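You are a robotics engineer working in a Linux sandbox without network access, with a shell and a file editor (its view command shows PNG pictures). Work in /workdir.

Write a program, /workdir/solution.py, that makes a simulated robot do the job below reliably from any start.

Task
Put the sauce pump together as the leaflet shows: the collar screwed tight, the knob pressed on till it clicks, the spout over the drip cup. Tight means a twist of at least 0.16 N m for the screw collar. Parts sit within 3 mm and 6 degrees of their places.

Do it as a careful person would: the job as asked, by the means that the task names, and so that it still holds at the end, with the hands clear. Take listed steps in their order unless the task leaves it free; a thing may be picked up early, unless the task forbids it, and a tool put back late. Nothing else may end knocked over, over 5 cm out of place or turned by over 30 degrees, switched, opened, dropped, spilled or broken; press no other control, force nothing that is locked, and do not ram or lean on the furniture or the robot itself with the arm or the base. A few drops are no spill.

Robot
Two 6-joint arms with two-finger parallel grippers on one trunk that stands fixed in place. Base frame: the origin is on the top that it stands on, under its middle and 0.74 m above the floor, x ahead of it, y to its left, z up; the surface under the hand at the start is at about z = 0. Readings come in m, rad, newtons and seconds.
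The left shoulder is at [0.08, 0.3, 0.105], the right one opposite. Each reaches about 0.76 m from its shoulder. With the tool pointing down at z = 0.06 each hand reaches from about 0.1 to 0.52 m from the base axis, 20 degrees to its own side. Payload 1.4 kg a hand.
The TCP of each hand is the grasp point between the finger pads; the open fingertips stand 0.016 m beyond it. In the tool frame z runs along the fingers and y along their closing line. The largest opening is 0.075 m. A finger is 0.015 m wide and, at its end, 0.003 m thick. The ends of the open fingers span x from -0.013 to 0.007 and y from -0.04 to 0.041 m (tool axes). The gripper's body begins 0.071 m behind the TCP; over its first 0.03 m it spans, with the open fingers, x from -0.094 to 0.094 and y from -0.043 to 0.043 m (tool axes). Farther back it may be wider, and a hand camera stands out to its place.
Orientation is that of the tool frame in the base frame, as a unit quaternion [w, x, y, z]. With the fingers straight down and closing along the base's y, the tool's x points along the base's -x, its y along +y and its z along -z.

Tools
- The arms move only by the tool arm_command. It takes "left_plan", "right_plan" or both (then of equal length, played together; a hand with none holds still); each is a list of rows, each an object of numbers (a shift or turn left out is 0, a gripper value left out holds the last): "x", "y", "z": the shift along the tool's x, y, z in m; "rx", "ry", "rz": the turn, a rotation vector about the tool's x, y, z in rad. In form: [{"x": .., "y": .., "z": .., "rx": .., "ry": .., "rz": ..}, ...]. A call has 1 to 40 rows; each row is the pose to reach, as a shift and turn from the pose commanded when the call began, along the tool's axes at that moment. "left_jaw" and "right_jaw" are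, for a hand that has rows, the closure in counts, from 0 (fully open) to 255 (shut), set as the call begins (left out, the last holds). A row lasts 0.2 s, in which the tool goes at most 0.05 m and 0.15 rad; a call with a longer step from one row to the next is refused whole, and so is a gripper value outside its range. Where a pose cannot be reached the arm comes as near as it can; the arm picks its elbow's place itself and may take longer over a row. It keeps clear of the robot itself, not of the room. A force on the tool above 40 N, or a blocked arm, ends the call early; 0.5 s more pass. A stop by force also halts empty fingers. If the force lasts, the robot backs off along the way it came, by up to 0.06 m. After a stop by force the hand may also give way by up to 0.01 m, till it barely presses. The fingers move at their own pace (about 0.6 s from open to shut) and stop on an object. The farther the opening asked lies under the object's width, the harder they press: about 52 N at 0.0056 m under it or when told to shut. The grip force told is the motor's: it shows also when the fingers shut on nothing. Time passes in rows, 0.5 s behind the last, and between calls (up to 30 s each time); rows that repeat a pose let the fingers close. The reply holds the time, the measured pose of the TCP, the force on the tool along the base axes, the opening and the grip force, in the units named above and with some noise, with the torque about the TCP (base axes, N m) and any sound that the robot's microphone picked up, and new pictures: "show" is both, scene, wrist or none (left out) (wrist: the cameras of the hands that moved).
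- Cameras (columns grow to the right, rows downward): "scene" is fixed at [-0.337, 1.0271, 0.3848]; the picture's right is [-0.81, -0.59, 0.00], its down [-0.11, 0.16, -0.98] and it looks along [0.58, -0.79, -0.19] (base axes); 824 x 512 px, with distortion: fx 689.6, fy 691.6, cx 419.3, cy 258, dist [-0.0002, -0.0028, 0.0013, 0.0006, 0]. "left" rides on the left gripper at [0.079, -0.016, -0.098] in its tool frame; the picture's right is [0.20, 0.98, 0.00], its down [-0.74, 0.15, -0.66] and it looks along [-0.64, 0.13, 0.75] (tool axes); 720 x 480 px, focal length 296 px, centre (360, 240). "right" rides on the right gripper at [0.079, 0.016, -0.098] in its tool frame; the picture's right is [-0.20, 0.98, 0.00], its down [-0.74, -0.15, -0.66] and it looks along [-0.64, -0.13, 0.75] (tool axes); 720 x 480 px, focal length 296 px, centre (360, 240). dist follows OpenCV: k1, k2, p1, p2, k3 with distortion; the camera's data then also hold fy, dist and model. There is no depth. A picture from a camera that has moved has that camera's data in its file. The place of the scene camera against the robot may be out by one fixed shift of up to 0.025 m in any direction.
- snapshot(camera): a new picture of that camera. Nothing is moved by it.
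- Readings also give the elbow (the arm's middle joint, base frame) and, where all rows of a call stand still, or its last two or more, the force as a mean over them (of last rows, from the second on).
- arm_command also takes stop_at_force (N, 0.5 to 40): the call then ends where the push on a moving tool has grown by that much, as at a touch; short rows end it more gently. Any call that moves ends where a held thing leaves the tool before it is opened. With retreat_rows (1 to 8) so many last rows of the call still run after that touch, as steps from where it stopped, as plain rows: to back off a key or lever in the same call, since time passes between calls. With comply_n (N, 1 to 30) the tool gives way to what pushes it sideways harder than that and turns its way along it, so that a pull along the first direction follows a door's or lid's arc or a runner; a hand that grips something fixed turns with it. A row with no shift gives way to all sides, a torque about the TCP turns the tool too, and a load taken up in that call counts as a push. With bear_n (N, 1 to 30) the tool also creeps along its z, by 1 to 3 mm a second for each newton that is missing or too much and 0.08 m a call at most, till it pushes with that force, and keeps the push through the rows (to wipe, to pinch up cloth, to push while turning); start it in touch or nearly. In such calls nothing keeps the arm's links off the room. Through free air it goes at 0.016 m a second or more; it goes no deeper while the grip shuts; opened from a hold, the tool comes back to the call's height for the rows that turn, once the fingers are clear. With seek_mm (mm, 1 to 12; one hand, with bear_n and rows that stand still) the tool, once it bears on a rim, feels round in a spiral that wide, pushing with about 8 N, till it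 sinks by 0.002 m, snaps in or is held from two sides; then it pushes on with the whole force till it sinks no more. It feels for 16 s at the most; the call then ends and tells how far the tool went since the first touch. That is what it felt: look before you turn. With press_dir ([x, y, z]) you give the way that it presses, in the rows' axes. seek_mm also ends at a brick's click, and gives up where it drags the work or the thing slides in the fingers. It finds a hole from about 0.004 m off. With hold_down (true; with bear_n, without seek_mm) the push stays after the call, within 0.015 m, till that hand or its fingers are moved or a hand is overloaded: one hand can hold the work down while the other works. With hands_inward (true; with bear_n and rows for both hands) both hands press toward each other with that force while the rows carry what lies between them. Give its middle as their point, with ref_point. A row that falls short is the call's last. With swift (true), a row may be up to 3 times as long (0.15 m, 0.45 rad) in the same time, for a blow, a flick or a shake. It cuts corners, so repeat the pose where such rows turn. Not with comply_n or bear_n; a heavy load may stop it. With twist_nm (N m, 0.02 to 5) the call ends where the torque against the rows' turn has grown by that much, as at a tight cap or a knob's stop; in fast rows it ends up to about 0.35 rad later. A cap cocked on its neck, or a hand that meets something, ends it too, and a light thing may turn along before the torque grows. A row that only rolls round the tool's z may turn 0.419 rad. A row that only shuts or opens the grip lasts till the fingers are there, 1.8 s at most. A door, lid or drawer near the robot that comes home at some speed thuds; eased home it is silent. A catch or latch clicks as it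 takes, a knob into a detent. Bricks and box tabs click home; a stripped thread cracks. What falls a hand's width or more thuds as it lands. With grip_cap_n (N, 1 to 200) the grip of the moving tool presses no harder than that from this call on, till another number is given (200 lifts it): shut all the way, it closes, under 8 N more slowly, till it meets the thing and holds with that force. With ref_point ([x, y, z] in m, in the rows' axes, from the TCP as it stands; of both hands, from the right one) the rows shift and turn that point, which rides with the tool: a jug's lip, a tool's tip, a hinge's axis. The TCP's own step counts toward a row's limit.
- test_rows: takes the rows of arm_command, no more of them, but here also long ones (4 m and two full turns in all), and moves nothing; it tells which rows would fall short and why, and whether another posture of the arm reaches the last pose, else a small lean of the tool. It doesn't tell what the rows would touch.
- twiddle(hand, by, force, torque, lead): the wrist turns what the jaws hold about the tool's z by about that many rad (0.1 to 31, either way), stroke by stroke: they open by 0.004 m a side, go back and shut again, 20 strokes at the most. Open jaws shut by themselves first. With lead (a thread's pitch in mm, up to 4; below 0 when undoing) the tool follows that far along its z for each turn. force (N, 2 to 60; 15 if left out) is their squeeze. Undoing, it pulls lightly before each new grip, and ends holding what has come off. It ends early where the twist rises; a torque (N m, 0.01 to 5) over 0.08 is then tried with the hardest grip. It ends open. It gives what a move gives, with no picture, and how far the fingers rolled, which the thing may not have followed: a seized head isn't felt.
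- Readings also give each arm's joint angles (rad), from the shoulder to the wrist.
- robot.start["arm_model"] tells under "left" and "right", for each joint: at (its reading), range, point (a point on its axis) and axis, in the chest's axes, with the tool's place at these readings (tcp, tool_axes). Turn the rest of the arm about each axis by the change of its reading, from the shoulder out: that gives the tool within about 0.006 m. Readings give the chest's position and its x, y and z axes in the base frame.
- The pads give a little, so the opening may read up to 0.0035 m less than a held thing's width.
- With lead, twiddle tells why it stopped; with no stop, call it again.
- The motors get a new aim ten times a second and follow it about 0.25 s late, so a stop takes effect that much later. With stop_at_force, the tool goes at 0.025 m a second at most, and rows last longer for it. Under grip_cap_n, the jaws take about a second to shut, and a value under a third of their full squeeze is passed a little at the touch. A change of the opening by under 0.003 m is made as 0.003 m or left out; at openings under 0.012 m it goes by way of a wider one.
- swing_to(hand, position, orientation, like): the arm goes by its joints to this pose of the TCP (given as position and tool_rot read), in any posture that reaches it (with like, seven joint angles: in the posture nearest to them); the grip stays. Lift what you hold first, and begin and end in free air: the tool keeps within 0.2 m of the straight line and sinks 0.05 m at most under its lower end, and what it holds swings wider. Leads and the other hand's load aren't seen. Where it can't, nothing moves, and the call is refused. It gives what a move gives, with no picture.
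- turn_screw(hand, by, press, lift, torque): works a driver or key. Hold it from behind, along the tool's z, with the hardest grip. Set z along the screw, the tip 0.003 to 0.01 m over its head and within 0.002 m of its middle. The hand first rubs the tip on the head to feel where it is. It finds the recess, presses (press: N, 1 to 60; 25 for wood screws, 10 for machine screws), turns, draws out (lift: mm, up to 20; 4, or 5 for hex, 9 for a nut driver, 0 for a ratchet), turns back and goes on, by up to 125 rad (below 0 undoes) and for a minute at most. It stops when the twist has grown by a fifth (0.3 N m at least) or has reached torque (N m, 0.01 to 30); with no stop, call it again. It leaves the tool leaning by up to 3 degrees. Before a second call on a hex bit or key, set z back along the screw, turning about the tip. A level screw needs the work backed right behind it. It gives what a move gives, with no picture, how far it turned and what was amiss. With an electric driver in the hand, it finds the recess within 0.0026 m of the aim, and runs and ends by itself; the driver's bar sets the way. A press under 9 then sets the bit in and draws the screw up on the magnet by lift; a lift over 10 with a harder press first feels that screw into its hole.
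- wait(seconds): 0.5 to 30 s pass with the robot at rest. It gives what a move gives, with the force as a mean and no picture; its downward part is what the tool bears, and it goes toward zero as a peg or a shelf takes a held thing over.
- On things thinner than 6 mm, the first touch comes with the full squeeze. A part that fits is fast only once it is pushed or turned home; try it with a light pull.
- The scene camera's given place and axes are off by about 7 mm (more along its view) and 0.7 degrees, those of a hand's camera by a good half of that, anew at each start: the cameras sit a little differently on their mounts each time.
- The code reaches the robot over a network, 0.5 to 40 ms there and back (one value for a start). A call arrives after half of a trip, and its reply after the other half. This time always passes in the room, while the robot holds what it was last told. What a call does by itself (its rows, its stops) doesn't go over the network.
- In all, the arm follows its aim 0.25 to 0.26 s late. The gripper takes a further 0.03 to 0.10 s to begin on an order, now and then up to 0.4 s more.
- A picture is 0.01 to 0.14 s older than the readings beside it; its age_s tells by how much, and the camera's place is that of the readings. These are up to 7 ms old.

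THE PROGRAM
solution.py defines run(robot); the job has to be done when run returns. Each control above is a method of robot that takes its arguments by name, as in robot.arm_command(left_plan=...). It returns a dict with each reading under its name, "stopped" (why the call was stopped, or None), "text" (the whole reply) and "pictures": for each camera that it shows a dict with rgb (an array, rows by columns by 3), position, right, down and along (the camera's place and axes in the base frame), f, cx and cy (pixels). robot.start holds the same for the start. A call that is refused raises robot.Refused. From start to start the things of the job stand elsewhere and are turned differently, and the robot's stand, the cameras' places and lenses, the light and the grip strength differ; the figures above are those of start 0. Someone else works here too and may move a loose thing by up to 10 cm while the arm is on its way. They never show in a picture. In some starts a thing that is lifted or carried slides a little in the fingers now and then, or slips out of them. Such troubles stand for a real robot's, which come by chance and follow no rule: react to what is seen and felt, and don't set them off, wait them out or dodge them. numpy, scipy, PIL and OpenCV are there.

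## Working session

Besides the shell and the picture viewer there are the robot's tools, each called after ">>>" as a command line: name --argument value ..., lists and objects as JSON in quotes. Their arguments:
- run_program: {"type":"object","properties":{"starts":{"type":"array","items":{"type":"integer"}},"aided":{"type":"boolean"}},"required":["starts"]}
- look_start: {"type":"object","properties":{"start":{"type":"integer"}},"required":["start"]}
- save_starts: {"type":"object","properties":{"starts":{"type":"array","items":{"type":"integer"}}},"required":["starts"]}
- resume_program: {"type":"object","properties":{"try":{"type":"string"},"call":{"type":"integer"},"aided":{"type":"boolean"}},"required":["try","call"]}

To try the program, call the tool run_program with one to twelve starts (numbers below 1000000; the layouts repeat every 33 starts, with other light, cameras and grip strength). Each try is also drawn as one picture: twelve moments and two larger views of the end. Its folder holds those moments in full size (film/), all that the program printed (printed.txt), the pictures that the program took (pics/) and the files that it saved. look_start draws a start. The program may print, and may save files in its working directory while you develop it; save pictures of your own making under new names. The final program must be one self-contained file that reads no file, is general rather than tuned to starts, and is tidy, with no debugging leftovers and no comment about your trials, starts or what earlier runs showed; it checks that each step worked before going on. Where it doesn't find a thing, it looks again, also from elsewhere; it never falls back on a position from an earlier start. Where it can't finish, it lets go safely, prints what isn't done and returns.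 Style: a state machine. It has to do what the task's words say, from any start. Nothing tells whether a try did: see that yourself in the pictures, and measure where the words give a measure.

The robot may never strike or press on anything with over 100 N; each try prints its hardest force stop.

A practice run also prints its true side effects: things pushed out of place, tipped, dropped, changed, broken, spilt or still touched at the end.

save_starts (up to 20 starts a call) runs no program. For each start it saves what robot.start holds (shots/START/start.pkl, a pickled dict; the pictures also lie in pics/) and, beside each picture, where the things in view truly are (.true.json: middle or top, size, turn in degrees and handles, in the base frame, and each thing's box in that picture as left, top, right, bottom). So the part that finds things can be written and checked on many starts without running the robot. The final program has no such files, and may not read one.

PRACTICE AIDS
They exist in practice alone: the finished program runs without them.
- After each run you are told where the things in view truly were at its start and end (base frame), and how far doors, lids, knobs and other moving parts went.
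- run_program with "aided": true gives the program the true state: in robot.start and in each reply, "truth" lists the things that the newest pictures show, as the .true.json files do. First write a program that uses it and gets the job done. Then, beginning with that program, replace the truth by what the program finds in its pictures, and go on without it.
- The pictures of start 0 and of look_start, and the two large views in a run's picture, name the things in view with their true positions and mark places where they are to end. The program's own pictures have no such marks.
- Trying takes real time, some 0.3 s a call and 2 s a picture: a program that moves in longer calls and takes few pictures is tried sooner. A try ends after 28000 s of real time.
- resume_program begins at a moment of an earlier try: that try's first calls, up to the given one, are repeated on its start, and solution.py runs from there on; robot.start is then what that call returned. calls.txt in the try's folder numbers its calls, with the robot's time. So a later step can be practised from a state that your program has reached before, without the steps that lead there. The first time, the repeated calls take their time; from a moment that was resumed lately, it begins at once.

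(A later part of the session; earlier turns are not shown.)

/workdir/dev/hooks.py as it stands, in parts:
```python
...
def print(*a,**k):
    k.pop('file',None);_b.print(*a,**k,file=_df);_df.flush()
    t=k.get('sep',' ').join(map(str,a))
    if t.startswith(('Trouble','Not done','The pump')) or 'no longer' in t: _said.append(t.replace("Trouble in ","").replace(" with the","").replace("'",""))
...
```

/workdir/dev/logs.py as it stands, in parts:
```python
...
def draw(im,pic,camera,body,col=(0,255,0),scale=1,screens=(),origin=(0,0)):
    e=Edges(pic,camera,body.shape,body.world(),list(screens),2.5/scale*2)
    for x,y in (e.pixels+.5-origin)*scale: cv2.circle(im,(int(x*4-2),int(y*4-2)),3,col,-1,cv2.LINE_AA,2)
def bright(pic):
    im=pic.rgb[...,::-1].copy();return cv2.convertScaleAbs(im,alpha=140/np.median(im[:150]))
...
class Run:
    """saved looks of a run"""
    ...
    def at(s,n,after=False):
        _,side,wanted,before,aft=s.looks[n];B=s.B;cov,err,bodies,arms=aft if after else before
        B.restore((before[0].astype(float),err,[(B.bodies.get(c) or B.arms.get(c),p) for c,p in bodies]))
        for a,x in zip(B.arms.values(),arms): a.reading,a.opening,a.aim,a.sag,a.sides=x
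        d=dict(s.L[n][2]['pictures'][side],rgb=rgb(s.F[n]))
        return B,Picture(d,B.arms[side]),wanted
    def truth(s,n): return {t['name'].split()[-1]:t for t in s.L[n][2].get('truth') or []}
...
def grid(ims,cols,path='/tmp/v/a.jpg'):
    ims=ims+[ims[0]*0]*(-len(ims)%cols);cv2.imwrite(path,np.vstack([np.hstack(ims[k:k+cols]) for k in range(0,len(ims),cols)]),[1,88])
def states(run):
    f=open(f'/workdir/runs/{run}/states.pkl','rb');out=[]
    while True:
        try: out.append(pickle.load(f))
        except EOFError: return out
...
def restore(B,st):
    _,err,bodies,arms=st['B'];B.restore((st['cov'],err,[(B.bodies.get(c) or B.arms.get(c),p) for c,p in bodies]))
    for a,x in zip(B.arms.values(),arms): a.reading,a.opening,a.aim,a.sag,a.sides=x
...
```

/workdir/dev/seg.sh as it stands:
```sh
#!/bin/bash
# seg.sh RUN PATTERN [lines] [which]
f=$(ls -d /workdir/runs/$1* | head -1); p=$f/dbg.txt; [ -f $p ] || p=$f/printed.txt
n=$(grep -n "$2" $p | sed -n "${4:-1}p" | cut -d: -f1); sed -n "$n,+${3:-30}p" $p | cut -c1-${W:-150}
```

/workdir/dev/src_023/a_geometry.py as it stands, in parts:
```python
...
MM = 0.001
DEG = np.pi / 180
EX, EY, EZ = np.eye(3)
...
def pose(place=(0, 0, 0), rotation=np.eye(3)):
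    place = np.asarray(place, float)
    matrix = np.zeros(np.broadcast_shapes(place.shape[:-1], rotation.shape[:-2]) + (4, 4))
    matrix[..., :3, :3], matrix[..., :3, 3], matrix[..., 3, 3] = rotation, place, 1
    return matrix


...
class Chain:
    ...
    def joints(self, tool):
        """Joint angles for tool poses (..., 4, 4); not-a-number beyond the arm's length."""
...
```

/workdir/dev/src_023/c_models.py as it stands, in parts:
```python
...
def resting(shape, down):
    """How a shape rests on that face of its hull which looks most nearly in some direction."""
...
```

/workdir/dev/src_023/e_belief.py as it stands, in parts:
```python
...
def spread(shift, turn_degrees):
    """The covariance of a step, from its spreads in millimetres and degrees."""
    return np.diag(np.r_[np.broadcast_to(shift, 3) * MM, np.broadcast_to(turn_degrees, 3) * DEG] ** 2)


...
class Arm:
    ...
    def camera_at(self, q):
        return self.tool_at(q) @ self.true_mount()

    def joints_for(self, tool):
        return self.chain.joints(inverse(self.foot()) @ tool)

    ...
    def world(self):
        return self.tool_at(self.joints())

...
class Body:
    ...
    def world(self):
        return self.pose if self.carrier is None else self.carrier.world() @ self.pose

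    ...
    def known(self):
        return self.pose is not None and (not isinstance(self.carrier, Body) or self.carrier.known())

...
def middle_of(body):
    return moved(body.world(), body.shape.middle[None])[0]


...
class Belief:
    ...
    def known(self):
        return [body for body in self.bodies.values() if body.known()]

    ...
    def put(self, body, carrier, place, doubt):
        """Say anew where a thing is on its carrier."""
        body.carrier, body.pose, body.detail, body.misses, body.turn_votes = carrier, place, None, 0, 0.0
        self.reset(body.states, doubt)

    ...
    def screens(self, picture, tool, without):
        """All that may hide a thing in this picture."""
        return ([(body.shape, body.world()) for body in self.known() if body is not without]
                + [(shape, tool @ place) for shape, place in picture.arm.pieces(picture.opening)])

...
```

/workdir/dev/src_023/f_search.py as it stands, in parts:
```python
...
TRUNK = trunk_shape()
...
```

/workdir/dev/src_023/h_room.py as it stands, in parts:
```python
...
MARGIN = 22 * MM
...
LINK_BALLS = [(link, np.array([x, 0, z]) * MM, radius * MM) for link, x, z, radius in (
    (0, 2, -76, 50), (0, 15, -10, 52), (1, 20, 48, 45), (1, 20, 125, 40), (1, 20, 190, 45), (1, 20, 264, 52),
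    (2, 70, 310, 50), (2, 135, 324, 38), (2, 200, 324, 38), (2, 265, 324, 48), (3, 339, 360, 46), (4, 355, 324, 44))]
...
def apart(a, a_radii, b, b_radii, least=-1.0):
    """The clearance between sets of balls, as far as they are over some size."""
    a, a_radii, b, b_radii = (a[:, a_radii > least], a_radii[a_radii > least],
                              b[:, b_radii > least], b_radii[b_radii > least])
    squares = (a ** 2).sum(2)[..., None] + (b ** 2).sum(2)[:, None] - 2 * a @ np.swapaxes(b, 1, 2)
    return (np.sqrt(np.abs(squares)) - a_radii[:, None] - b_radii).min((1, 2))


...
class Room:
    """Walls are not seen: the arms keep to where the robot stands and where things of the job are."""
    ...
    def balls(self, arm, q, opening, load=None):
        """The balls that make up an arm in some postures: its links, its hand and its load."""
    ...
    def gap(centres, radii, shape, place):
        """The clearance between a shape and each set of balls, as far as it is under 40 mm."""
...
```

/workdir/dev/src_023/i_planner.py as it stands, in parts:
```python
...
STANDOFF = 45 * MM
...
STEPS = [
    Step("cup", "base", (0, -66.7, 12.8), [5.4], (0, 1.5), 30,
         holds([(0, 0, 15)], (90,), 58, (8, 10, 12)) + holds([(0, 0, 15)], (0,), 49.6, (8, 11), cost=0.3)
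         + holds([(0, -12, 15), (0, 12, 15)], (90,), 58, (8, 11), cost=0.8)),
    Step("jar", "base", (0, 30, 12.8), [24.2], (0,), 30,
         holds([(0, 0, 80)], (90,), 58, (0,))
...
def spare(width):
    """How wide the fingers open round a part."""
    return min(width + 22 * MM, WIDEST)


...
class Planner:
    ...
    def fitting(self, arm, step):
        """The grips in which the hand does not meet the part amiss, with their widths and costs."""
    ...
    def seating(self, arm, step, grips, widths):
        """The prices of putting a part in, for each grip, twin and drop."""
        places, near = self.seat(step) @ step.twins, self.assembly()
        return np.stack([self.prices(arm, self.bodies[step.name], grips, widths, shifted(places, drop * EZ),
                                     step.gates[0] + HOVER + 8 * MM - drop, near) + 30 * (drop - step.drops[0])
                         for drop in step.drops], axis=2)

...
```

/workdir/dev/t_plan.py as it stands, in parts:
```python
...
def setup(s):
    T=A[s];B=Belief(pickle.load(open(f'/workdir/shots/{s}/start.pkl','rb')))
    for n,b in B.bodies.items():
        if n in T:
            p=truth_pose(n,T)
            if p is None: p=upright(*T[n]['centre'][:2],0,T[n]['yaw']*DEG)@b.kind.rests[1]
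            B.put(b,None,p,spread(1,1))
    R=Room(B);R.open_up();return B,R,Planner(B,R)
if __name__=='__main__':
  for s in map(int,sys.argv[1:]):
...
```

```bash
cd /workdir/dev; export OMP_NUM_THREADS=1; cat > t_why.py <<'EOF'
from t_plan import *
import collections
def from_run(run,k=-1):
    Rn=Run(run);st=states(run)[k];B=Rn.B;R=Room(B);restore(B,st);R.ground,R.fence=st['ground'],st['fence'];return B,R,Planner(B,R),STEPS[-st['steps']]
def blockers(B,R,arm,q,opening,b):
    C,r=R.balls(arm,q,opening);c,rr=C[:,5:],r[5:];h=slice(len(LINK_BALLS),None)
    d={'table':(c[...,2]-rr).min(1)+3*MM,'fence':MARGIN-((c[...,:2]@R.fence[:,:2].T+R.fence[:,2]).max(2)+rr).max(1),'trunk':R.gap(c,rr,TRUNK,np.eye(4)),'self':apart(C[:,h],r[h],C[:,:5],r[:5]-2*MM)}
    for o in B.known():
        if o is not b: d[o.name]=R.gap(c,rr,o.shape,o.world())
    return d
def why(B,R,P,st):
    b=B.bodies[st.name]
    for arm in B.arms.values():
        g,w,_=P.fitting(arm,st);r=P.resting(arm,st,g,w,b.world(),False);e=P.resting(arm,st,g,w,b.world());p=P.seating(arm,st,g,w)
        i,j=np.nonzero(np.isfinite(r));msg=''
        if len(i):
            t=(b.world()@st.twins)[j]@g[i];ds=[blockers(B,R,arm,arm.joints_for(x),spare(w[0]),b) for x in (t,t@pose(-STANDOFF*EZ))];d={k:np.minimum(ds[0][k],ds[1][k]) for k in ds[0]}
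            M=np.array(list(d.values()));names=list(d);o=np.argsort(-M.min(0))[:5];msg=[(names[M[:,k].argmin()],round(1e3*M[:,k].min(),1),int(np.arccos(-t[k,2,2])/DEG)) for k in o]
        print('   ',arm.side,len(g),'ik',np.isfinite(r).sum(),'clear',np.isfinite(e).sum(),'seat',np.isfinite(p).any((1,2)).sum(),'both',(np.isfinite(e).any(1)&np.isfinite(p).any((1,2))).sum(),msg)
if __name__=='__main__':
  for a in sys.argv[1:]:
    if '_' in a: B,R,P,st=from_run(a)
    else:
        s,name=a.split(':');B,R,P=setup(int(s))
        for st in STEPS:
            if st.name==name: break
            B.put(B.bodies[st.name],B.bodies[st.carrier],st.seat,spread(1,1))
    print(a,middle_of(B.bodies[st.name]));why(B,R,P,st)
EOF
python t_why.py 023_start2 2:cup 6:cup 9:cup 22:cup 023_start4 24:ball
```

```text
023_start2 [ 0.07 -0.23  0.01]
    left 135 ik 12 clear 0 seat 49 both 0 [('trunk', np.float64(1.8), 22), ('trunk', np.float64(1.3), 30), ('trunk', np.float64(1.0), 37), ('trunk', np.float64(0.7), 45), ('trunk', np.float64(0.6), 52)]
    right 135 ik 143 clear 0 seat 49 both 0 [('self', np.float64(-8.1), 37), ('self', np.float64(-10.3), 37), ('trunk', np.float64(-12.8), 45), ('trunk', np.float64(-13.2), 45), ('self', np.float64(-15.2), 30)]
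2:cup [-0.02  0.14  0.01]
    left 135 ik 163 clear 94 seat 49 both 49 [('table', np.float64(13.8), 0), ('table', np.float64(13.1), 7), ('table', np.float64(13.0), 7), ('table', np.float64(12.8), 0), ('table', np.float64(12.8), 0)]
    right 135 ik 90 clear 6 seat 48 both 0 [('table', np.float64(12.8), 0), ('table', np.float64(12.1), 7), ('table', np.float64(9.8), 0), ('table', np.float64(9.1), 7), ('trunk', np.float64(6.7), 14)]
6:cup [0.17 0.27 0.01]
    left 135 ik 122 clear 0 seat 33 both 0 [('self', np.float64(3.2), 22), ('self', np.float64(2.5), 22), ('plunger', np.float64(0.7), 29), ('plunger', np.float64(-1.9), 29), ('self', np.float64(-3.7), 14)]
    right 135 ik 10 clear 0 seat 20 both 0 [('table', np.float64(10.4), 29), ('table', np.float64(10.0), 37), ('table', np.float64(9.8), 45), ('table', np.float64(7.8), 29), ('table', np.float64(7.7), 45)]
9:cup [ 0.03 -0.13  0.01]
    left 135 ik 81 clear 64 seat 0 both 0 [('table', np.float64(13.8), 0), ('table', np.float64(13.1), 7), ('table', np.float64(12.8), 0), ('table', np.float64(12.4), 14), ('table', np.float64(12.1), 7)]
    right 135 ik 178 clear 131 seat 1 both 1 [('table', np.float64(13.8), 0), ('table', np.float64(13.8), 0), ('table', np.float64(13.1), 7), ('table', np.float64(13.1), 7), ('table', np.float64(13.0), 7)]
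22:cup [0.12 0.   0.01]
    left 135 ik 122 clear 0 seat 0 both 0 [('barrel', np.float64(3.4), 22), ('trunk', np.float64(3.1), 22), ('trunk', np.float64(2.9), 22), ('barrel', np.float64(2.6), 22), ('trunk', np.float64(2.6), 22)]
    right 135 ik 120 clear 3 seat 43 both 2 [('trunk', np.float64(5.0), 29), ('trunk', np.float64(4.5), 29), ('trunk', np.float64(4.1), 22), ('trunk', np.float64(3.8), 22), ('trunk', np.float64(3.5), 22)]
023_start4 [0.4  0.04 0.01]
    left 77 ik 37 clear 0 seat 54 both 0 [('table', np.float64(2.9), 16), ('table', np.float64(0.5), 16), ('collar', np.float64(0.1), 16), ('table', np.float64(-1.1), 30), ('collar', np.float64(-2.1), 16)]
    right 77 ik 8 clear 0 seat 51 both 0 [('table', np.float64(-4.4), 45), ('table', np.float64(-6.1), 45), ('table', np.float64(-13.3), 60), ('table', np.float64(-14.5), 60), ('leaflet', np.float64(-16.6), 45)]
24:ball [ 0.4  -0.2   0.01]
    left 45 ik 75 clear 0 seat 29 both 0 [('spout', np.float64(-14.9), 45), ('spout', np.float64(-15.1), 45), ('spout', np.float64(-15.3), 45), ('spout', np.float64(-16.0), 52), ('spout', np.float64(-16.2), 52)]
    right 45 ik 543 clear 19 seat 8 both 1 [('table', np.float64(7.3), 0), ('table', np.float64(6.5), 7), ('table', np.float64(5.8), 14), ('table', np.float64(5.8), 0), ('table', np.float64(5.2), 22)]
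```

```bash
cd /workdir/dev; export OMP_NUM_THREADS=1; cat > x.py <<'EOF'
from logs import *
R=Run('023_start6');ns=[n for n in R.looks if 776<=n<=812];print(ns,[n for n in R.F if 783<n<797])
ims=[]
for n in (780,783,797,800):
    n=min(ns,key=lambda k:abs(k-n));B,pic,_=R.at(n,True);arm=pic.arm;im=bright(pic);b=B.bodies['spout']
    draw(im,pic,arm.camera_at(arm.joints()),b,screens=B.screens(pic,arm.world(),b));cv2.putText(im,str(n),(90,20),0,.6,(0,0,255),2);ims.append(im[:420,80:680]);print(n,R.truth(n).get('spout'),b.world()[:3,2])
grid(ims,2)
EOF
python x.py
```

```text
[777, 780, 783, 797, 800, 802, 804, 806, 810] [788, 791, 794]
780 {'name': 'pump spout', 'centre': [0.334, -0.266, 0.077], 'size': [0.026, 0.087, 0.14], 'yaw': -81.0, 'tilt': 2, 'foot_top_z': [0.006, 0.149]} [-0.04  0.    1.  ]
783 {'name': 'pump spout', 'centre': [0.332, -0.271, 0.139], 'size': [0.026, 0.087, 0.14], 'yaw': -84.0, 'tilt': 9, 'foot_top_z': [0.067, 0.211]} [-0.02 -0.01  1.  ]
797 {'name': 'pump spout', 'centre': [0.381, -0.308, 0.17], 'size': [0.026, 0.087, 0.14], 'yaw': 6.0, 'tilt': 16, 'foot_top_z': [0.096, 0.244]} [-0.11  0.1   0.99]
800 {'name': 'pump spout', 'centre': [0.374, -0.299, 0.136], 'size': [0.026, 0.087, 0.14], 'yaw': 4.0, 'tilt': 9, 'foot_top_z': [0.064, 0.208]} [0.   0.01 1.  ]
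```

View /tmp/v/a.jpg

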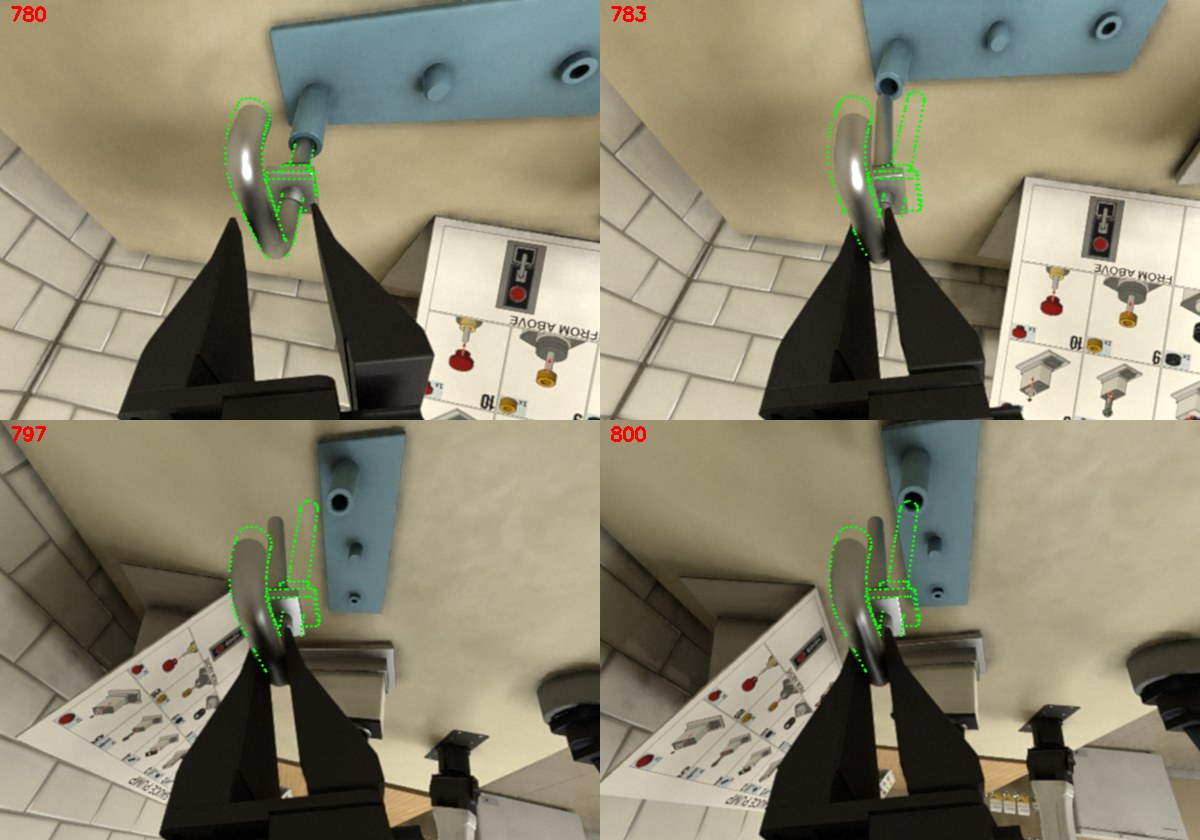

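```bash
cd /workdir/dev; grep -h "of 12.0" ../runs/02[23]_start*/dbg.txt | awk '{printf "%s ", $2}'; echo; W=190 ./seg.sh 023_start3 "inspect" 5; W=150 ./seg.sh 023_start3 "lid left\|lid right" 26 | tail -17; grep -n "knob l\|knob r" -A9 ../runs/023_start0/dbg.txt | head -14 | cut -c1-150; grep -n "jar l\|jar r" -A42 ../runs/023_start4/dbg.txt | sed -n 8,40p | cut -c1-140
```

```text
11.2 11.2 11.1 14.1 14.1 11.2 12.3 11.2 11.1 11.2 11.9 0.0 0.0 0.0 0.0 0.0 0.0 0.0 0.0 0.0 0.0 0.0 0.0 0.0 
1138 #724 inspect
    bas0.42/167 jar0.59/72 spo0.37/175 lid0.41/184 bar0.25/73 plu0.23/13 cup0.47/71 col0.15/86 kno0.54/72 rin0.54/70
    jar0.67/62 spo0.28/194 lid0.27/212 bar0.25/65 plu0.26/11 col0.14/83 kno0.50/84 rin0.52/69
    spo0.35/190 lid0.43/203 bar0.21/58 plu-0.01/10 col-0.02/70 kno0.47/72 rin0.58/61
    cup [ 0.13  0.86 -0.03 -0.13  0.06 -0.91]
    jar [-0.16 -0.25  0.21 -0.08  0.1  -0.43]
   align [-0.01  1.14 -0.88] 0.1 lid0.58/377 bas0.54/46 hol0.46/244 jar0.69/97 bal0.41/39 hold 0.71/0.71
   align [ 0.36 -0.2   1.19] 0.1 lid0.62/396 bas0.60/42 hol0.44/247 jar0.61/95 bal0.56/34 hold 0.74/0.74
   to 9.5: 8.4 [ 0.71 -0.62] [-0.05 -0.19 -0.09] 0.1 N
   to 4.4: 6.5 [ 4.31 -0.49] [ 0.08 -1.23  0.15] 4.0 N
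   to 4.0: 5.7 [ 4.59 -0.1 ] [ 0.11 -1.93  0.15] 4.5 N
   seen 7.1 lid0.58/396 bas0.71/34 hol0.43/228 jar0.29/94 bal0.44/32
   to 4.0: 6.4 [3.81 0.56] [-0.03 -2.5   0.15] 6.0 N
231 #163 release
236 #166 check
   seated [ 0.69  2.27  5.26  4.39 -0.29  0.09] bas0.71/75 hol0.41/212 jar0.72/28 lid0.47/426 bal0.60/28 
Trouble in 'check' with the lid: it does not sit right
236 #167 back_away
239 #168 resume
239 #168 choose
  lid left cost 1.3 tilt 19 relay False
239 #168 approach
   align [-1.13 -0.22 -0.24] 0.4 bas0.72/78 hol0.39/222 jar0.69/45 lid0.51/413 bal0.44/30
326:  knob left cost 0.4 tilt 23 relay False
327-1003 #642 approach
328-   align [ 0.23  0.9  -2.26] 0.2 kno0.48/92
329-   align [ 0.26 -1.29  1.76] 0.1 kno0.46/88
330-   align [-0.19  0.2  -0.75] 0.3 kno0.47/90
331-1020 #654 grasp
332-Trouble in 'grasp' with the knob: out of reach
333-1021 #655 back_away
334-1024 #657 resume
335-1024 #657 choose
336:  knob left cost 0.5 tilt 23 relay False
337-1024 #657 approach
338-   align [-0.08 -0.1  -0.79] 0.2 kno0.54/91
339-1032 #665 grasp
37-   held [-0.27  0.08 -0.05  0.35  0.1  -0.19] jar0.44/362 lid0.56/47 hold 0.41/0.41
38-168 #124 carry
39-173 #127 insert
40-   align [-0.94 -0.71 -0.09] 0.2 jar0.49/350 bas0.23/150 bar0.45/143 hold 0.46/0.46
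41-   align [ 0.26 -0.68 -2.17] 0.5 jar0.36/359 bas0.23/150 bar0.47/129 hold 0.36/0.46
42-   to 25.7: 25.8 [ 0.25 -0.97] [-0.47 -0.44 -0.11] 0.5 N
43-   to 21.8: 21.7 [-0.61 -0.44] [-0.33 -0.35 -0.09] -0.6 N
44-   seen 20.6 jar0.36/357 bas0.38/224 bar0.41/122
45-   to 16.6: 16.8 [-0.96  0.12] [-0.44 -0.72 -0.22] 0.4 N
46-   to 12.8: 12.5 [-0.7   0.17] [-0.38 -0.98 -0.2 ] 0.1 N
47-   to 4.0: 4.8 [-0.86  0.22] [-0.06 -0.21 -0.03] 1.3 N
48-   to 0.8: 3.8 [-0.97 -1.17] [-0.54 -0.38 -0.3 ] 12.2 N
49-   to 33.2: 35.5 [-2.02 -0.13] [-0.45 -0.41 -0.5 ] -2.7 N
50-   align [-1.09  2.03  0.84] 0.5 jar0.29/350 bas0.33/198 bar0.46/157 hold 0.36/0.45
51-   align [-0.44 -0.17  1.04] 0.3 jar0.35/346 bas0.30/168 bar0.48/134 hold 0.32/0.45
52-   to 25.7: 24.2 [-0.65 -0.02] [ 0.19  0.31 -0.08] 0.0 N
53-   to 20.2: 19.8 [-0.45 -0.81] [ 0.18  0.2  -0.08] 0.5 N
54-   seen 19.2 jar0.31/348 bas0.34/202 bar0.47/100
55-   to 15.2: 13.6 [-0.61  0.51] [ 0.59  0.03 -0.13] -0.1 N
56-   to 4.0: 4.7 [-0.4   0.22] [-0.04  0.02  0.19] 0.9 N
57-   to 0.7: 3.6 [-0.53  0.04] [-0.33 -0.29  0.15] 11.1 N
58-   to 33.2: 33.0 [-2.73  1.08] [-0.29  0.18  0.41] -2.3 N
59-   align [ 0.34 -0.33  0.95] 0.6 jar0.35/347 bas0.26/126 bar0.43/129 hold 0.32/0.45
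60-   to 25.7: 24.6 [ 0.11 -0.72] [-0.11  0.46  0.46] -0.1 N
61-   to 20.6: 20.2 [ 0.56 -0.38] [-0.03  0.22  0.67] -0.3 N
62-   seen 19.7 jar0.32/348 bas0.23/180 bar0.44/101
63-   to 15.7: 14.8 [0.39 0.51] [0.27 0.02 0.47] -0.9 N
64-   to 4.0: 4.7 [-0.02 -0.55] [0.08 0.05 0.12] 5.8 N
65-   to 0.7: 3.8 [-0.46 -0.29] [0.1  0.16 0.12] 12.4 N
66-   to 33.2: 33.5 [-2.56  1.18] [ 0.27  0.24 -0.22] -0.4 N
67-   align [-2.15 -0.18  0.71] 1.2 jar0.35/348 bas0.26/156 bar0.43/138 hold 0.32/0.45
68-   align [ 0.9  -0.71 -0.52] 0.5 jar0.34/355 bas0.28/135 bar0.45/138 hold 0.32/0.43
69-   align [-0.46  2.32 -1.26] 0.6 jar0.35/357 bas0.29/190 bar0.47/150 hold 0.33/0.45
```

```bash
cd /workdir/dev; grep -n "ring l\|ring r" -A44 ../runs/023_start5/dbg.txt | sed -n 1,36p | cut -c1-150; grep -n "cup l\|cup r" -A44 ../runs/023_start5/dbg.txt | sed -n 8,36p | cut -c1-150
```

```text
354:  spring right cost 1.8 tilt 30 relay False
355-851 #564 approach
356-   align [-0.16  0.24  2.37] 0.5 bas0.33/481 hol0.37/188 jar0.64/111 lid0.58/229 bar0.25/31 cup0.35/67 spr0.37/104 turn 0.27/420 0 v275
357-   align [-1.13  0.26 -1.79] 0.7 bas0.33/485 hol0.38/198 jar0.65/113 lid0.60/222 bar0.34/22 cup0.31/72 spr0.27/423 turn 0.26/421 0 v510
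358-864 #572 grasp
359-   at grip [ 0.13  0.84 -0.25] [-0.55  0.09  0.08] bas0.30/455 hol0.37/218 jar0.48/27 lid0.34/29 cup0.09/45 spr0.30/501
360-   opening 22.8 of 22.6 10.3
361-870 #575 lift
362-   held [ 0.   -1.13  1.14 -0.43 -0.03 -1.08] spr0.28/440 bas0.35/496 hol0.43/187 jar0.42/117 lid0.44/99 cup0.27/50 turn 0.29/446 -1 v675 hold 0.2
363-871 #577 carry
364-877 #580 insert
365-   align [-1.05 -2.21  0.26] 0.5 spr0.34/442 bas0.41/11 jar0.73/45 lid0.34/260 bar0.26/203 hold 0.32/0.32
366-   align [-0.6   0.79 -1.66] 0.1 spr0.33/438 bas0.15/10 jar0.75/46 lid0.28/251 bar0.26/203 hold 0.31/0.31
367-   align [1.56 0.38 0.54] 0.5 spr0.32/436 jar0.76/41 lid0.34/242 bar0.27/208 hold 0.31/0.31
368-   align [-1.72 -0.69  0.16] 0.4 spr0.33/439 bas0.32/10 jar0.74/45 lid0.31/267 bar0.28/203 hold 0.31/0.31
369-   align [0.46 1.29 0.51] 0.3 spr0.33/433 bas0.21/8 jar0.74/43 lid0.30/250 bar0.30/211 hold 0.31/0.31
370-   align [ 0.25 -0.71 -1.07] 0.3 spr0.34/430 bas0.21/8 jar0.76/45 lid0.32/256 bar0.26/205 hold 0.32/0.32
371-   to 100.5: 101.8 [ 0.29 -0.47] [-0.3  -0.09  0.02] -0.1 N
372-   to 97.8: 97.9 [ 0.37 -0.43] [-0.31 -0.11  0.  ] 0.2 N
373-   to 93.9: 94.9 [ 1.05 -0.75] [-0.39 -0.14 -0.15] -0.1 N
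374-   seen 94.9 spr0.33/431 bas0.26/14 jar0.66/55 lid0.29/284 bar0.26/207 rin0.43/42
375-   to 90.9: 91.3 [ 0.93 -0.18] [-0.36  0.06  0.12] -0.1 N
376-   to 87.3: 88.3 [ 1.31 -0.66] [-0.37  0.04  0.09] 0.2 N
377-   to 72.0: 73.0 [1.21 0.33] [ 0.14 -0.01 -0.06] -2.0 N
378-   to 69.0: 70.7 [1.07 0.58] [ 0.13 -0.02 -0.08] -0.3 N
379-   to 67.0: 68.0 [0.82 1.21] [ 0.11  0.08 -0.08] -0.4 N
380-912 #602 release
381-917 #605 check
382-   seated [0. 0. 0. 0. 0. 0.] bas0.34/29 jar0.71/57 lid0.30/310 bar0.27/241 
383-   peek {'red': 0.02, 'yellow': 0.0, 'teal': 0.0, 'black': 0.89, 'grey': 0.07, 'pale': 0.02} bas0.53/108 lid0.61/215 bar0.45/201 cup0.49/25 spr0.1
384-The spring is in place.
385-922 #609 resume
386-922 #609 choose
387-  plunger right cost 0.5 tilt 30 relay False
388-922 #609 approach
389-   align [-1.87 -0.02 -1.93] 0.2 bas0.37/315 lid0.27/8 plu0.52/164 cup0.33/115
13-   held [-0.26 -0.13  2.01 -0.15  0.32  0.25] cup0.65/148 plu0.63/41 col0.54/97 hold 0.79/0.79
14-125 #93 carry
15-128 #96 insert
16-   align [-0.46 -0.17  2.78] 0.3 cup0.37/146 bas0.26/702 lid0.41/251 col0.39/162 rin0.47/103 hold 0.40/0.47
17-   to 6.9: 6.4 [-1.38 -1.01] [0.05 0.05 0.01] 4.2 N
18-   to 2.4: 5.1 [-2.05 -0.89] [-0.16  0.21  0.01] 10.3 N
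19-   to 1.1: 4.9 [-2.06 -0.86] [-0.13  0.11 -0.08] 13.1 N
20-   to 14.4: 14.1 [-3.04 -1.82] [-0.29  0.42 -0.23] -2.3 N
21-   align [-1.3  -0.1   0.03] 0.7 cup0.36/147 bas0.24/691 lid0.40/235 col0.40/162 rin0.46/105 hold 0.40/0.42
22-   align [ 0.37  0.25 -1.01] 0.7 cup0.39/148 bas0.28/682 lid0.42/233 col0.40/162 rin0.46/104 hold 0.41/0.43
23-   to 6.9: 8.7 [0.1  0.15] [0.57 0.26 0.37] 4.4 N
24-   to 4.7: 7.7 [-0.73 -0.71] [0.37 0.41 0.37] 6.2 N
25-   to 14.4: 14.8 [-2.11 -1.01] [0.22 0.7  0.36] -2.4 N
26-   align [1.42 0.14 1.77] 0.6 cup0.39/149 bas0.32/621 lid0.38/242 col0.35/152 rin0.50/102 hold 0.43/0.48
27-   align [-0.31 -0.5   0.39] 0.7 cup0.40/154 bas0.33/589 lid0.41/227 col0.38/160 rin0.45/104 hold 0.43/0.43
28-   to 6.9: 9.5 [-1.25 -1.73] [-0.54  0.84  0.32] 7.3 N
29-   to 5.5: 8.0 [-3.04 -3.16] [-1.05  0.84  0.25] 8.6 N
30-   to 4.0: 6.6 [-5.39 -4.46] [-1.4   1.32  0.29] 5.6 N
31-   to 14.4: 14.4 [-6.75 -5.05] [-1.66  1.3   0.05] -2.7 N
32-   align [-1.51 -0.27 -0.47] 0.4 cup0.22/155 bas0.27/672 lid0.40/227 col0.38/161 rin0.50/103 hold 0.28/0.35
33-   align [-0.07  1.16  0.96] 1.5 cup0.35/155 bas0.33/602 lid0.37/236 col0.38/160 rin0.47/106 hold 0.41/0.41
34-   align [-0.02 -1.17  1.38] 0.5 cup0.38/156 bas0.28/678 lid0.45/347 col0.38/162 rin0.48/107 hold 0.40/0.40
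35-   align [ 0.15  0.04 -0.91] 0.6 cup0.37/154 bas0.28/674 lid0.48/338 col0.37/161 rin0.49/105 hold 0.38/0.38
36-   to 6.9: 8.2 [-1.18 -1.62] [-0.45  0.47  0.14] 5.8 N
37-   to 4.2: 7.5 [-1.85 -1.69] [-0.76  0.29  0.06] 11.3 N
38-   to 14.4: 14.2 [-5.12 -2.6 ] [-1.26  0.76 -0.46] -1.9 N
39-   align [-1.28 -0.89 -0.63] 0.9 cup0.31/154 bas0.27/679 lid0.47/307 col0.36/159 rin0.49/108 hold 0.34/0.34
40-   align [0.12 0.62 0.23] 0.8 cup0.28/156 bas0.27/723 lid0.45/330 col0.36/160 rin0.52/108 hold 0.33/0.35
41-   to 6.9: 9.5 [-0.63 -0.43] [-0.63  0.65 -0.62] 5.8 N
```

```bash
cd /workdir/dev; wc -l src/*; cat src/c_models.py
```

```text
   171 src/a_geometry.py
   118 src/b_shape.py
   238 src/c_models.py
   122 src/d_picture.py
   421 src/e_belief.py
   310 src/f_search.py
   139 src/g_driver.py
   157 src/h_room.py
   303 src/i_planner.py
   270 src/j_hands.py
   447 src/k_job.py
  2696 total
# ---------------------------------------------------------------------------
# The things of the job. Each stands on z = 0; +y is the pump's back.
# ---------------------------------------------------------------------------

def base_shape():
    shape = Shape()
    shape.box(110, 210, 0, 12)
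    for length, y, top, bevel in ((122, 30, 37, 3.5), (52, -66.7, 18.2, 3)):
        shape.box(68, length + 8, 12, top, y=y)
        shape.box(62, length + 2, 12, top, y=y, sign=-1, edges="")
        shape.loop(64, length + 4, top, y=y)
        shape.loop(60, length, top - bevel, y=y, slack=2.5)
    shape.loop(60, 122, 12, y=30)
    return shape.done()


def cup_shape():
    shape = Shape()
    shape.box(58, 49.6, 0, 19.6, corner=5.5, blunt=(2.7, 0.8))
    shape.box(54.2, 45.8, 3, 19.6, sign=-1, corner=3.2, blunt=(0, 0.8), edges="high")
    return shape.done()


def jar_shape():
    shape = Shape()
    shape.box(58, 119.8, 0, 100, corner=4.2, blunt=(1, 0.8))
    shape.box(53, 114.8, 3, 100, sign=-1, corner=2.6, edges="high")
    return shape.done()


def lid_shape():
    shape = Shape()
    shape.box(58, 120, 8, 14)
    shape.box(49.7, 111.5, 0, 8, edges="low side")
    shape.box(34.8, 34.8, 0, 14, y=22, sign=-1, edges="low high")
    shape.box(17.7, 17.7, 0, 14, y=-34, sign=-1, edges="low high")
    return shape.done()


def barrel_shape():
    shape = Shape()
    shape.cylinder(15.6, 0, 76, blunt=(1, 0), edges="low side")
    shape.box(33, 33, 76, 86, edges="low side")
    shape.cylinder(24, 86, 92)
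    shape.cylinder(15.5, 92, 104)
    shape.cylinder(12.3, 3, 104, sign=-1, edges="high")
    return shape.done()


def ball_shape():
    shape, k = Shape(), np.arange(30)
    z = (k + 0.5) / 30
    ways = np.c_[np.sqrt(1 - z * z) * np.cos(2.4 * k), np.sqrt(1 - z * z) * np.sin(2.4 * k), z]
    shape.solid(np.r_[ways, -ways] * 7.6 + 8 * EZ)
    shape.edge(np.tile(8 * EZ, (30, 1)), ways, 7.75)
    return shape.done()


def key_shape():
    """The barrel's key, and without edges the round parts that hide it."""
    shape = Shape()
    shape.cylinder(15.6, 0, 76, edges="")
    shape.box(33, 33, 76, 86, edges="low side")
    shape.cylinder(24, 86, 92, edges="")
    return shape.done()


def spring_shape():
    """The spring as a plain tube, which is the same at any turn."""
    shape = Shape()
    shape.cylinder(11.2, 0.7, 61.3)
    shape.cylinder(9.3, 0.7, 61.3, sign=-1, edges="low high")
    return shape.done()


@functools.lru_cache(maxsize=None)
def coil_shape(yaw):
    """The spring with its coils, at some turn."""
    shape, turns = Shape(), np.linspace(0, 9, 360)
    shape.cylinder(11.2, 0.7, 61.3, edges="")
    shape.cylinder(10.95, 0.7, 61.3, sign=-1, edges="")
    wire = np.c_[about(EZ, 2 * np.pi * turns + yaw)[:, :2, 0] * 10.25, np.interp(turns, (0, 1, 8, 9), (1, 3.2, 58.9, 61.1))]
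    shape.edge(wire, np.gradient(wire, axis=0), 0.9, 2.5)
    return shape.done()


def plunger_shape():
    shape = Shape()
    shape.cylinder(11.85, 0, 13.2, blunt=(1, 0))
    shape.cylinder(5, 13.2, 82.7, edges="low side")
    shape.cylinder(3.45, 82.7, 85, edges="high")
    return shape.done()


def bush_shape(radius, height, bore):
    shape = Shape()
    shape.cylinder(radius, 0, height)
    shape.cylinder(bore, 0, height, sign=-1, edges="high")
    return shape.done()


def knob_shape():
    shape = Shape()
    shape.cylinder(11.9, 0, 14, edges="low side")
    shape.cylinder(19.8, 14, 27, blunt=(2.3, 6.3))
    return shape.done()


def spout_shape():
    shape, bend = Shape(), np.linspace(0, np.pi / 2, 4)
    shape.cylinder(6, 0, 76, edges="low side")
    shape.box(16, 16, 76, 86, edges="low side")
    shape.box(26, 26, 86, 91.6)
    over = [(0, 13 * np.cos(a) - 13, 119.3 + 13 * np.sin(a)) for a in bend]
    down = [(0, -51.5 - 13 * np.sin(a), 119.3 + 13 * np.cos(a)) for a in bend]
    shape.pipe([(0, 0, 91.6)] + over + down + [(0, -64.5, 111.5)], 6)
    shape.loop(12, 12, 111.5, y=-64.5, corner=6)
    return shape.done()


def holder_shape():
    shape = Shape()
    shape.box(200, 70, 0, 6.5)
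    shape.cylinder(10.6, 6.5, 58, 75.4, 10.2)
    shape.cylinder(6.6, 6.5, 25.4)
    shape.cylinder(6.6, 6.5, 14.6, -70)
    return shape.done()


def mouth_shape():
    shape = Shape()
    shape.cylinder(10, 103, 104, edges="")
    return shape.done()


def leaflet_shape():
    def on_board(across, up):
        return across, -97 + up / 2, up * np.sqrt(0.75)

    shape = Shape()
    board = [on_board(across, up) for across in (-210, 210) for up in (0, 306)]
    shape.solid(board + [(-210, 97, 0), (210, 97, 0)])
    for up in (2, 100, 190, 280, 306):
        shape.line(on_board(-210, up), on_board(210, up), slack=5)
    for across in (-210, -121, 40, 210):
        shape.line(on_board(across, 10), on_board(across, 280), slack=5)
    return shape.done()


def trunk_shape():
    """The trunk and the plates under the two arms."""
    shape = Shape()
    shape.cylinder(50, 0, 45, edges="")
    shape.cylinder(36, 45, 130, edges="")
    shape.pipe([(0, 0, 100), (-130, 0, 520)], 22)
    for y in (-300, 300):
        shape.solid(list(itertools.product((25, 95), (y - 101, y + 101), (0, 6))))
    return shape.done()


def finger_shape(sign):
    """One finger, with its pad in the plane y = 0 of the tool frame."""
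    shape = Shape()
    waist = [(9, 0, -40), (-57, 0, -40), (9, 17, -40), (-57, 20, -40)]
    tip = [(x, y, 13.5) for x in (-6, 7) for y in (0, 3)]
    root = [(x, y, z) for x in (-94, 9) for y in (0, 25) for z in (-53, -63)]
    for corners in (tip + waist, waist + root):
        shape.solid(np.array(corners) * [1, sign, 1])
    return shape.done()


def palm_shape(sign):
    """The rail behind the fingers, and the outlines that the wide open fingers show to the camera."""
    shape = Shape()
    shape.solid(list(itertools.product((-96, 11), (-62, 62), (-61, -90))))
    for path in ([(-4.4, -37.4, 11.5), (-8.7, -37.4, 6.8), (-15.3, -37.5, -0.8), (-42.4, -37.9, -41.4)],
                 [(8.5, -39.8, 10), (9.5, -43.4, -15.4), (11, -56.5, -50.3)],
                 [(-6.3, 37.6, 12.1), (-10.6, 37.5, 7.4), (-17.2, 37.4, -0.2), (-44.4, 37.1, -40.7)],
                 [(6.4, 40.8, 10.7), (7.2, 44.8, -14.6), (8, 58.6, -49.3)]):
        path = np.array(path) * [1, sign, 1]
        for a, b in zip(path, path[1:]):
            shape.line(a, b, trim=1.5, slack=500)
    return shape.done()


FINGERS = {sign: finger_shape(sign) for sign in (-1, 1)}
MOUTH = mouth_shape()
STANDING = np.eye(4)
SIDE = (0, 1, 0)


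def resting(shape, down):
    """How a shape rests on that face of its hull which looks most nearly in some direction."""
    corners = np.concatenate(shape.hulls)
    faces = ConvexHull(corners).equations[:, :3]
    face = unit(faces[np.argmax(faces @ down)] * [down[0] != 0, 1, 1])
    rotation = turn(unit(np.cross(EZ, face)) * np.arccos(-face[2]))
    return pose(np.r_[-(rotation @ shape.middle)[:2], (corners @ face).max()], rotation)


class Kind:
    """What is known of a thing beforehand.

    colour: its colour class. core: points of it that show this colour from all sides (mm).
    period: the turn about z after which it is the same again, 0 for a round thing.
    falls: its sides on which it may lie after a fall. decks: its own flat tops (width, length, y, z).
    roughness: how far off a fit of its shape may be (mm). mark: edges that show its turn only from close by.
    """

    def __init__(self, shape, colour, core, period, falls=(), decks=(), roughness=0.1, mark=None):
        self.shape, self.mark, self.colour, self.core = shape, mark, colour, np.array(core, float) * MM
        self.period, self.decks, self.roughness = period * DEG, np.array(decks, float) * MM, roughness
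        self.rests = [STANDING] + [resting(shape, down) for down in falls]


KINDS = {
    "holder": Kind(holder_shape(), "teal", [(x, y, 6) for x in (-85, -35, 35, 90) for y in (-22, 22)], 360,
                   decks=[(200, 70, 0, 8)]),
    "lid": Kind(lid_shape(), "black", [(x, y, 12) for x in (-22, 22) for y in (-48, 0, 48)], 360,
                decks=[(58, 120, 0, 14)]),
    "base": Kind(base_shape(), "grey", [(0, y, 12) for y in (-70, 0, 70)], 360, decks=[(110, 210, 0, 12)]),
    "leaflet": Kind(leaflet_shape(), "printed", [(x, z * 0.577 - 97, z) for x in range(-175, 180, 25) for z in (45, 125)],
                    360, roughness=5.0),
    "knob": Kind(knob_shape(), "red", [(12, 0, 22), (-12, 0, 22), (0, 12, 22), (0, -12, 22)], 0, [(0, 1, -0.5)]),
    "ring": Kind(bush_shape(12.9, 13.5, 6.2), "yellow", [(8, 0, 9), (-8, 0, 9), (0, 8, 9), (0, -8, 9)], 0, [SIDE]),
    "ball": Kind(ball_shape(), "red", [(0, 0, 8)], 0),
    "cup": Kind(cup_shape(), "black", [(x, y, 10) for x in (-19, 19) for y in (-15, 15)], 180),
    "collar": Kind(bush_shape(21, 17.4, 6.2), "black", [(12, 0, 12), (-12, 0, 12), (0, 12, 12), (0, -12, 12)], 0, [SIDE]),
    "jar": Kind(jar_shape(), "pale", [(0, y, 50) for y in (-40, 0, 40)], 180),
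    "spout": Kind(spout_shape(), "grey", [(0, 0, 88), (0, -32, 132)], 360, [(1, -0.07, -0.08), (-1, -0.07, -0.08)]),
    "barrel": Kind(barrel_shape(), "grey", [(0, 0, 20), (0, 0, 60)], 90, [(0, 1, -0.1)], mark=key_shape()),
    "plunger": Kind(plunger_shape(), "grey", [(0, 0, 7), (0, 0, 40), (0, 0, 70)], 0, [(0, 1, 0.1)]),
    "spring": Kind(spring_shape(), "wiry", [(0, 0, z) for z in (8, 23, 39, 54)], 0, [SIDE], roughness=0.8,
                   mark=coil_shape(0)),
}
SOCKET = np.array([75.4, 10.2, 8]) * MM
```

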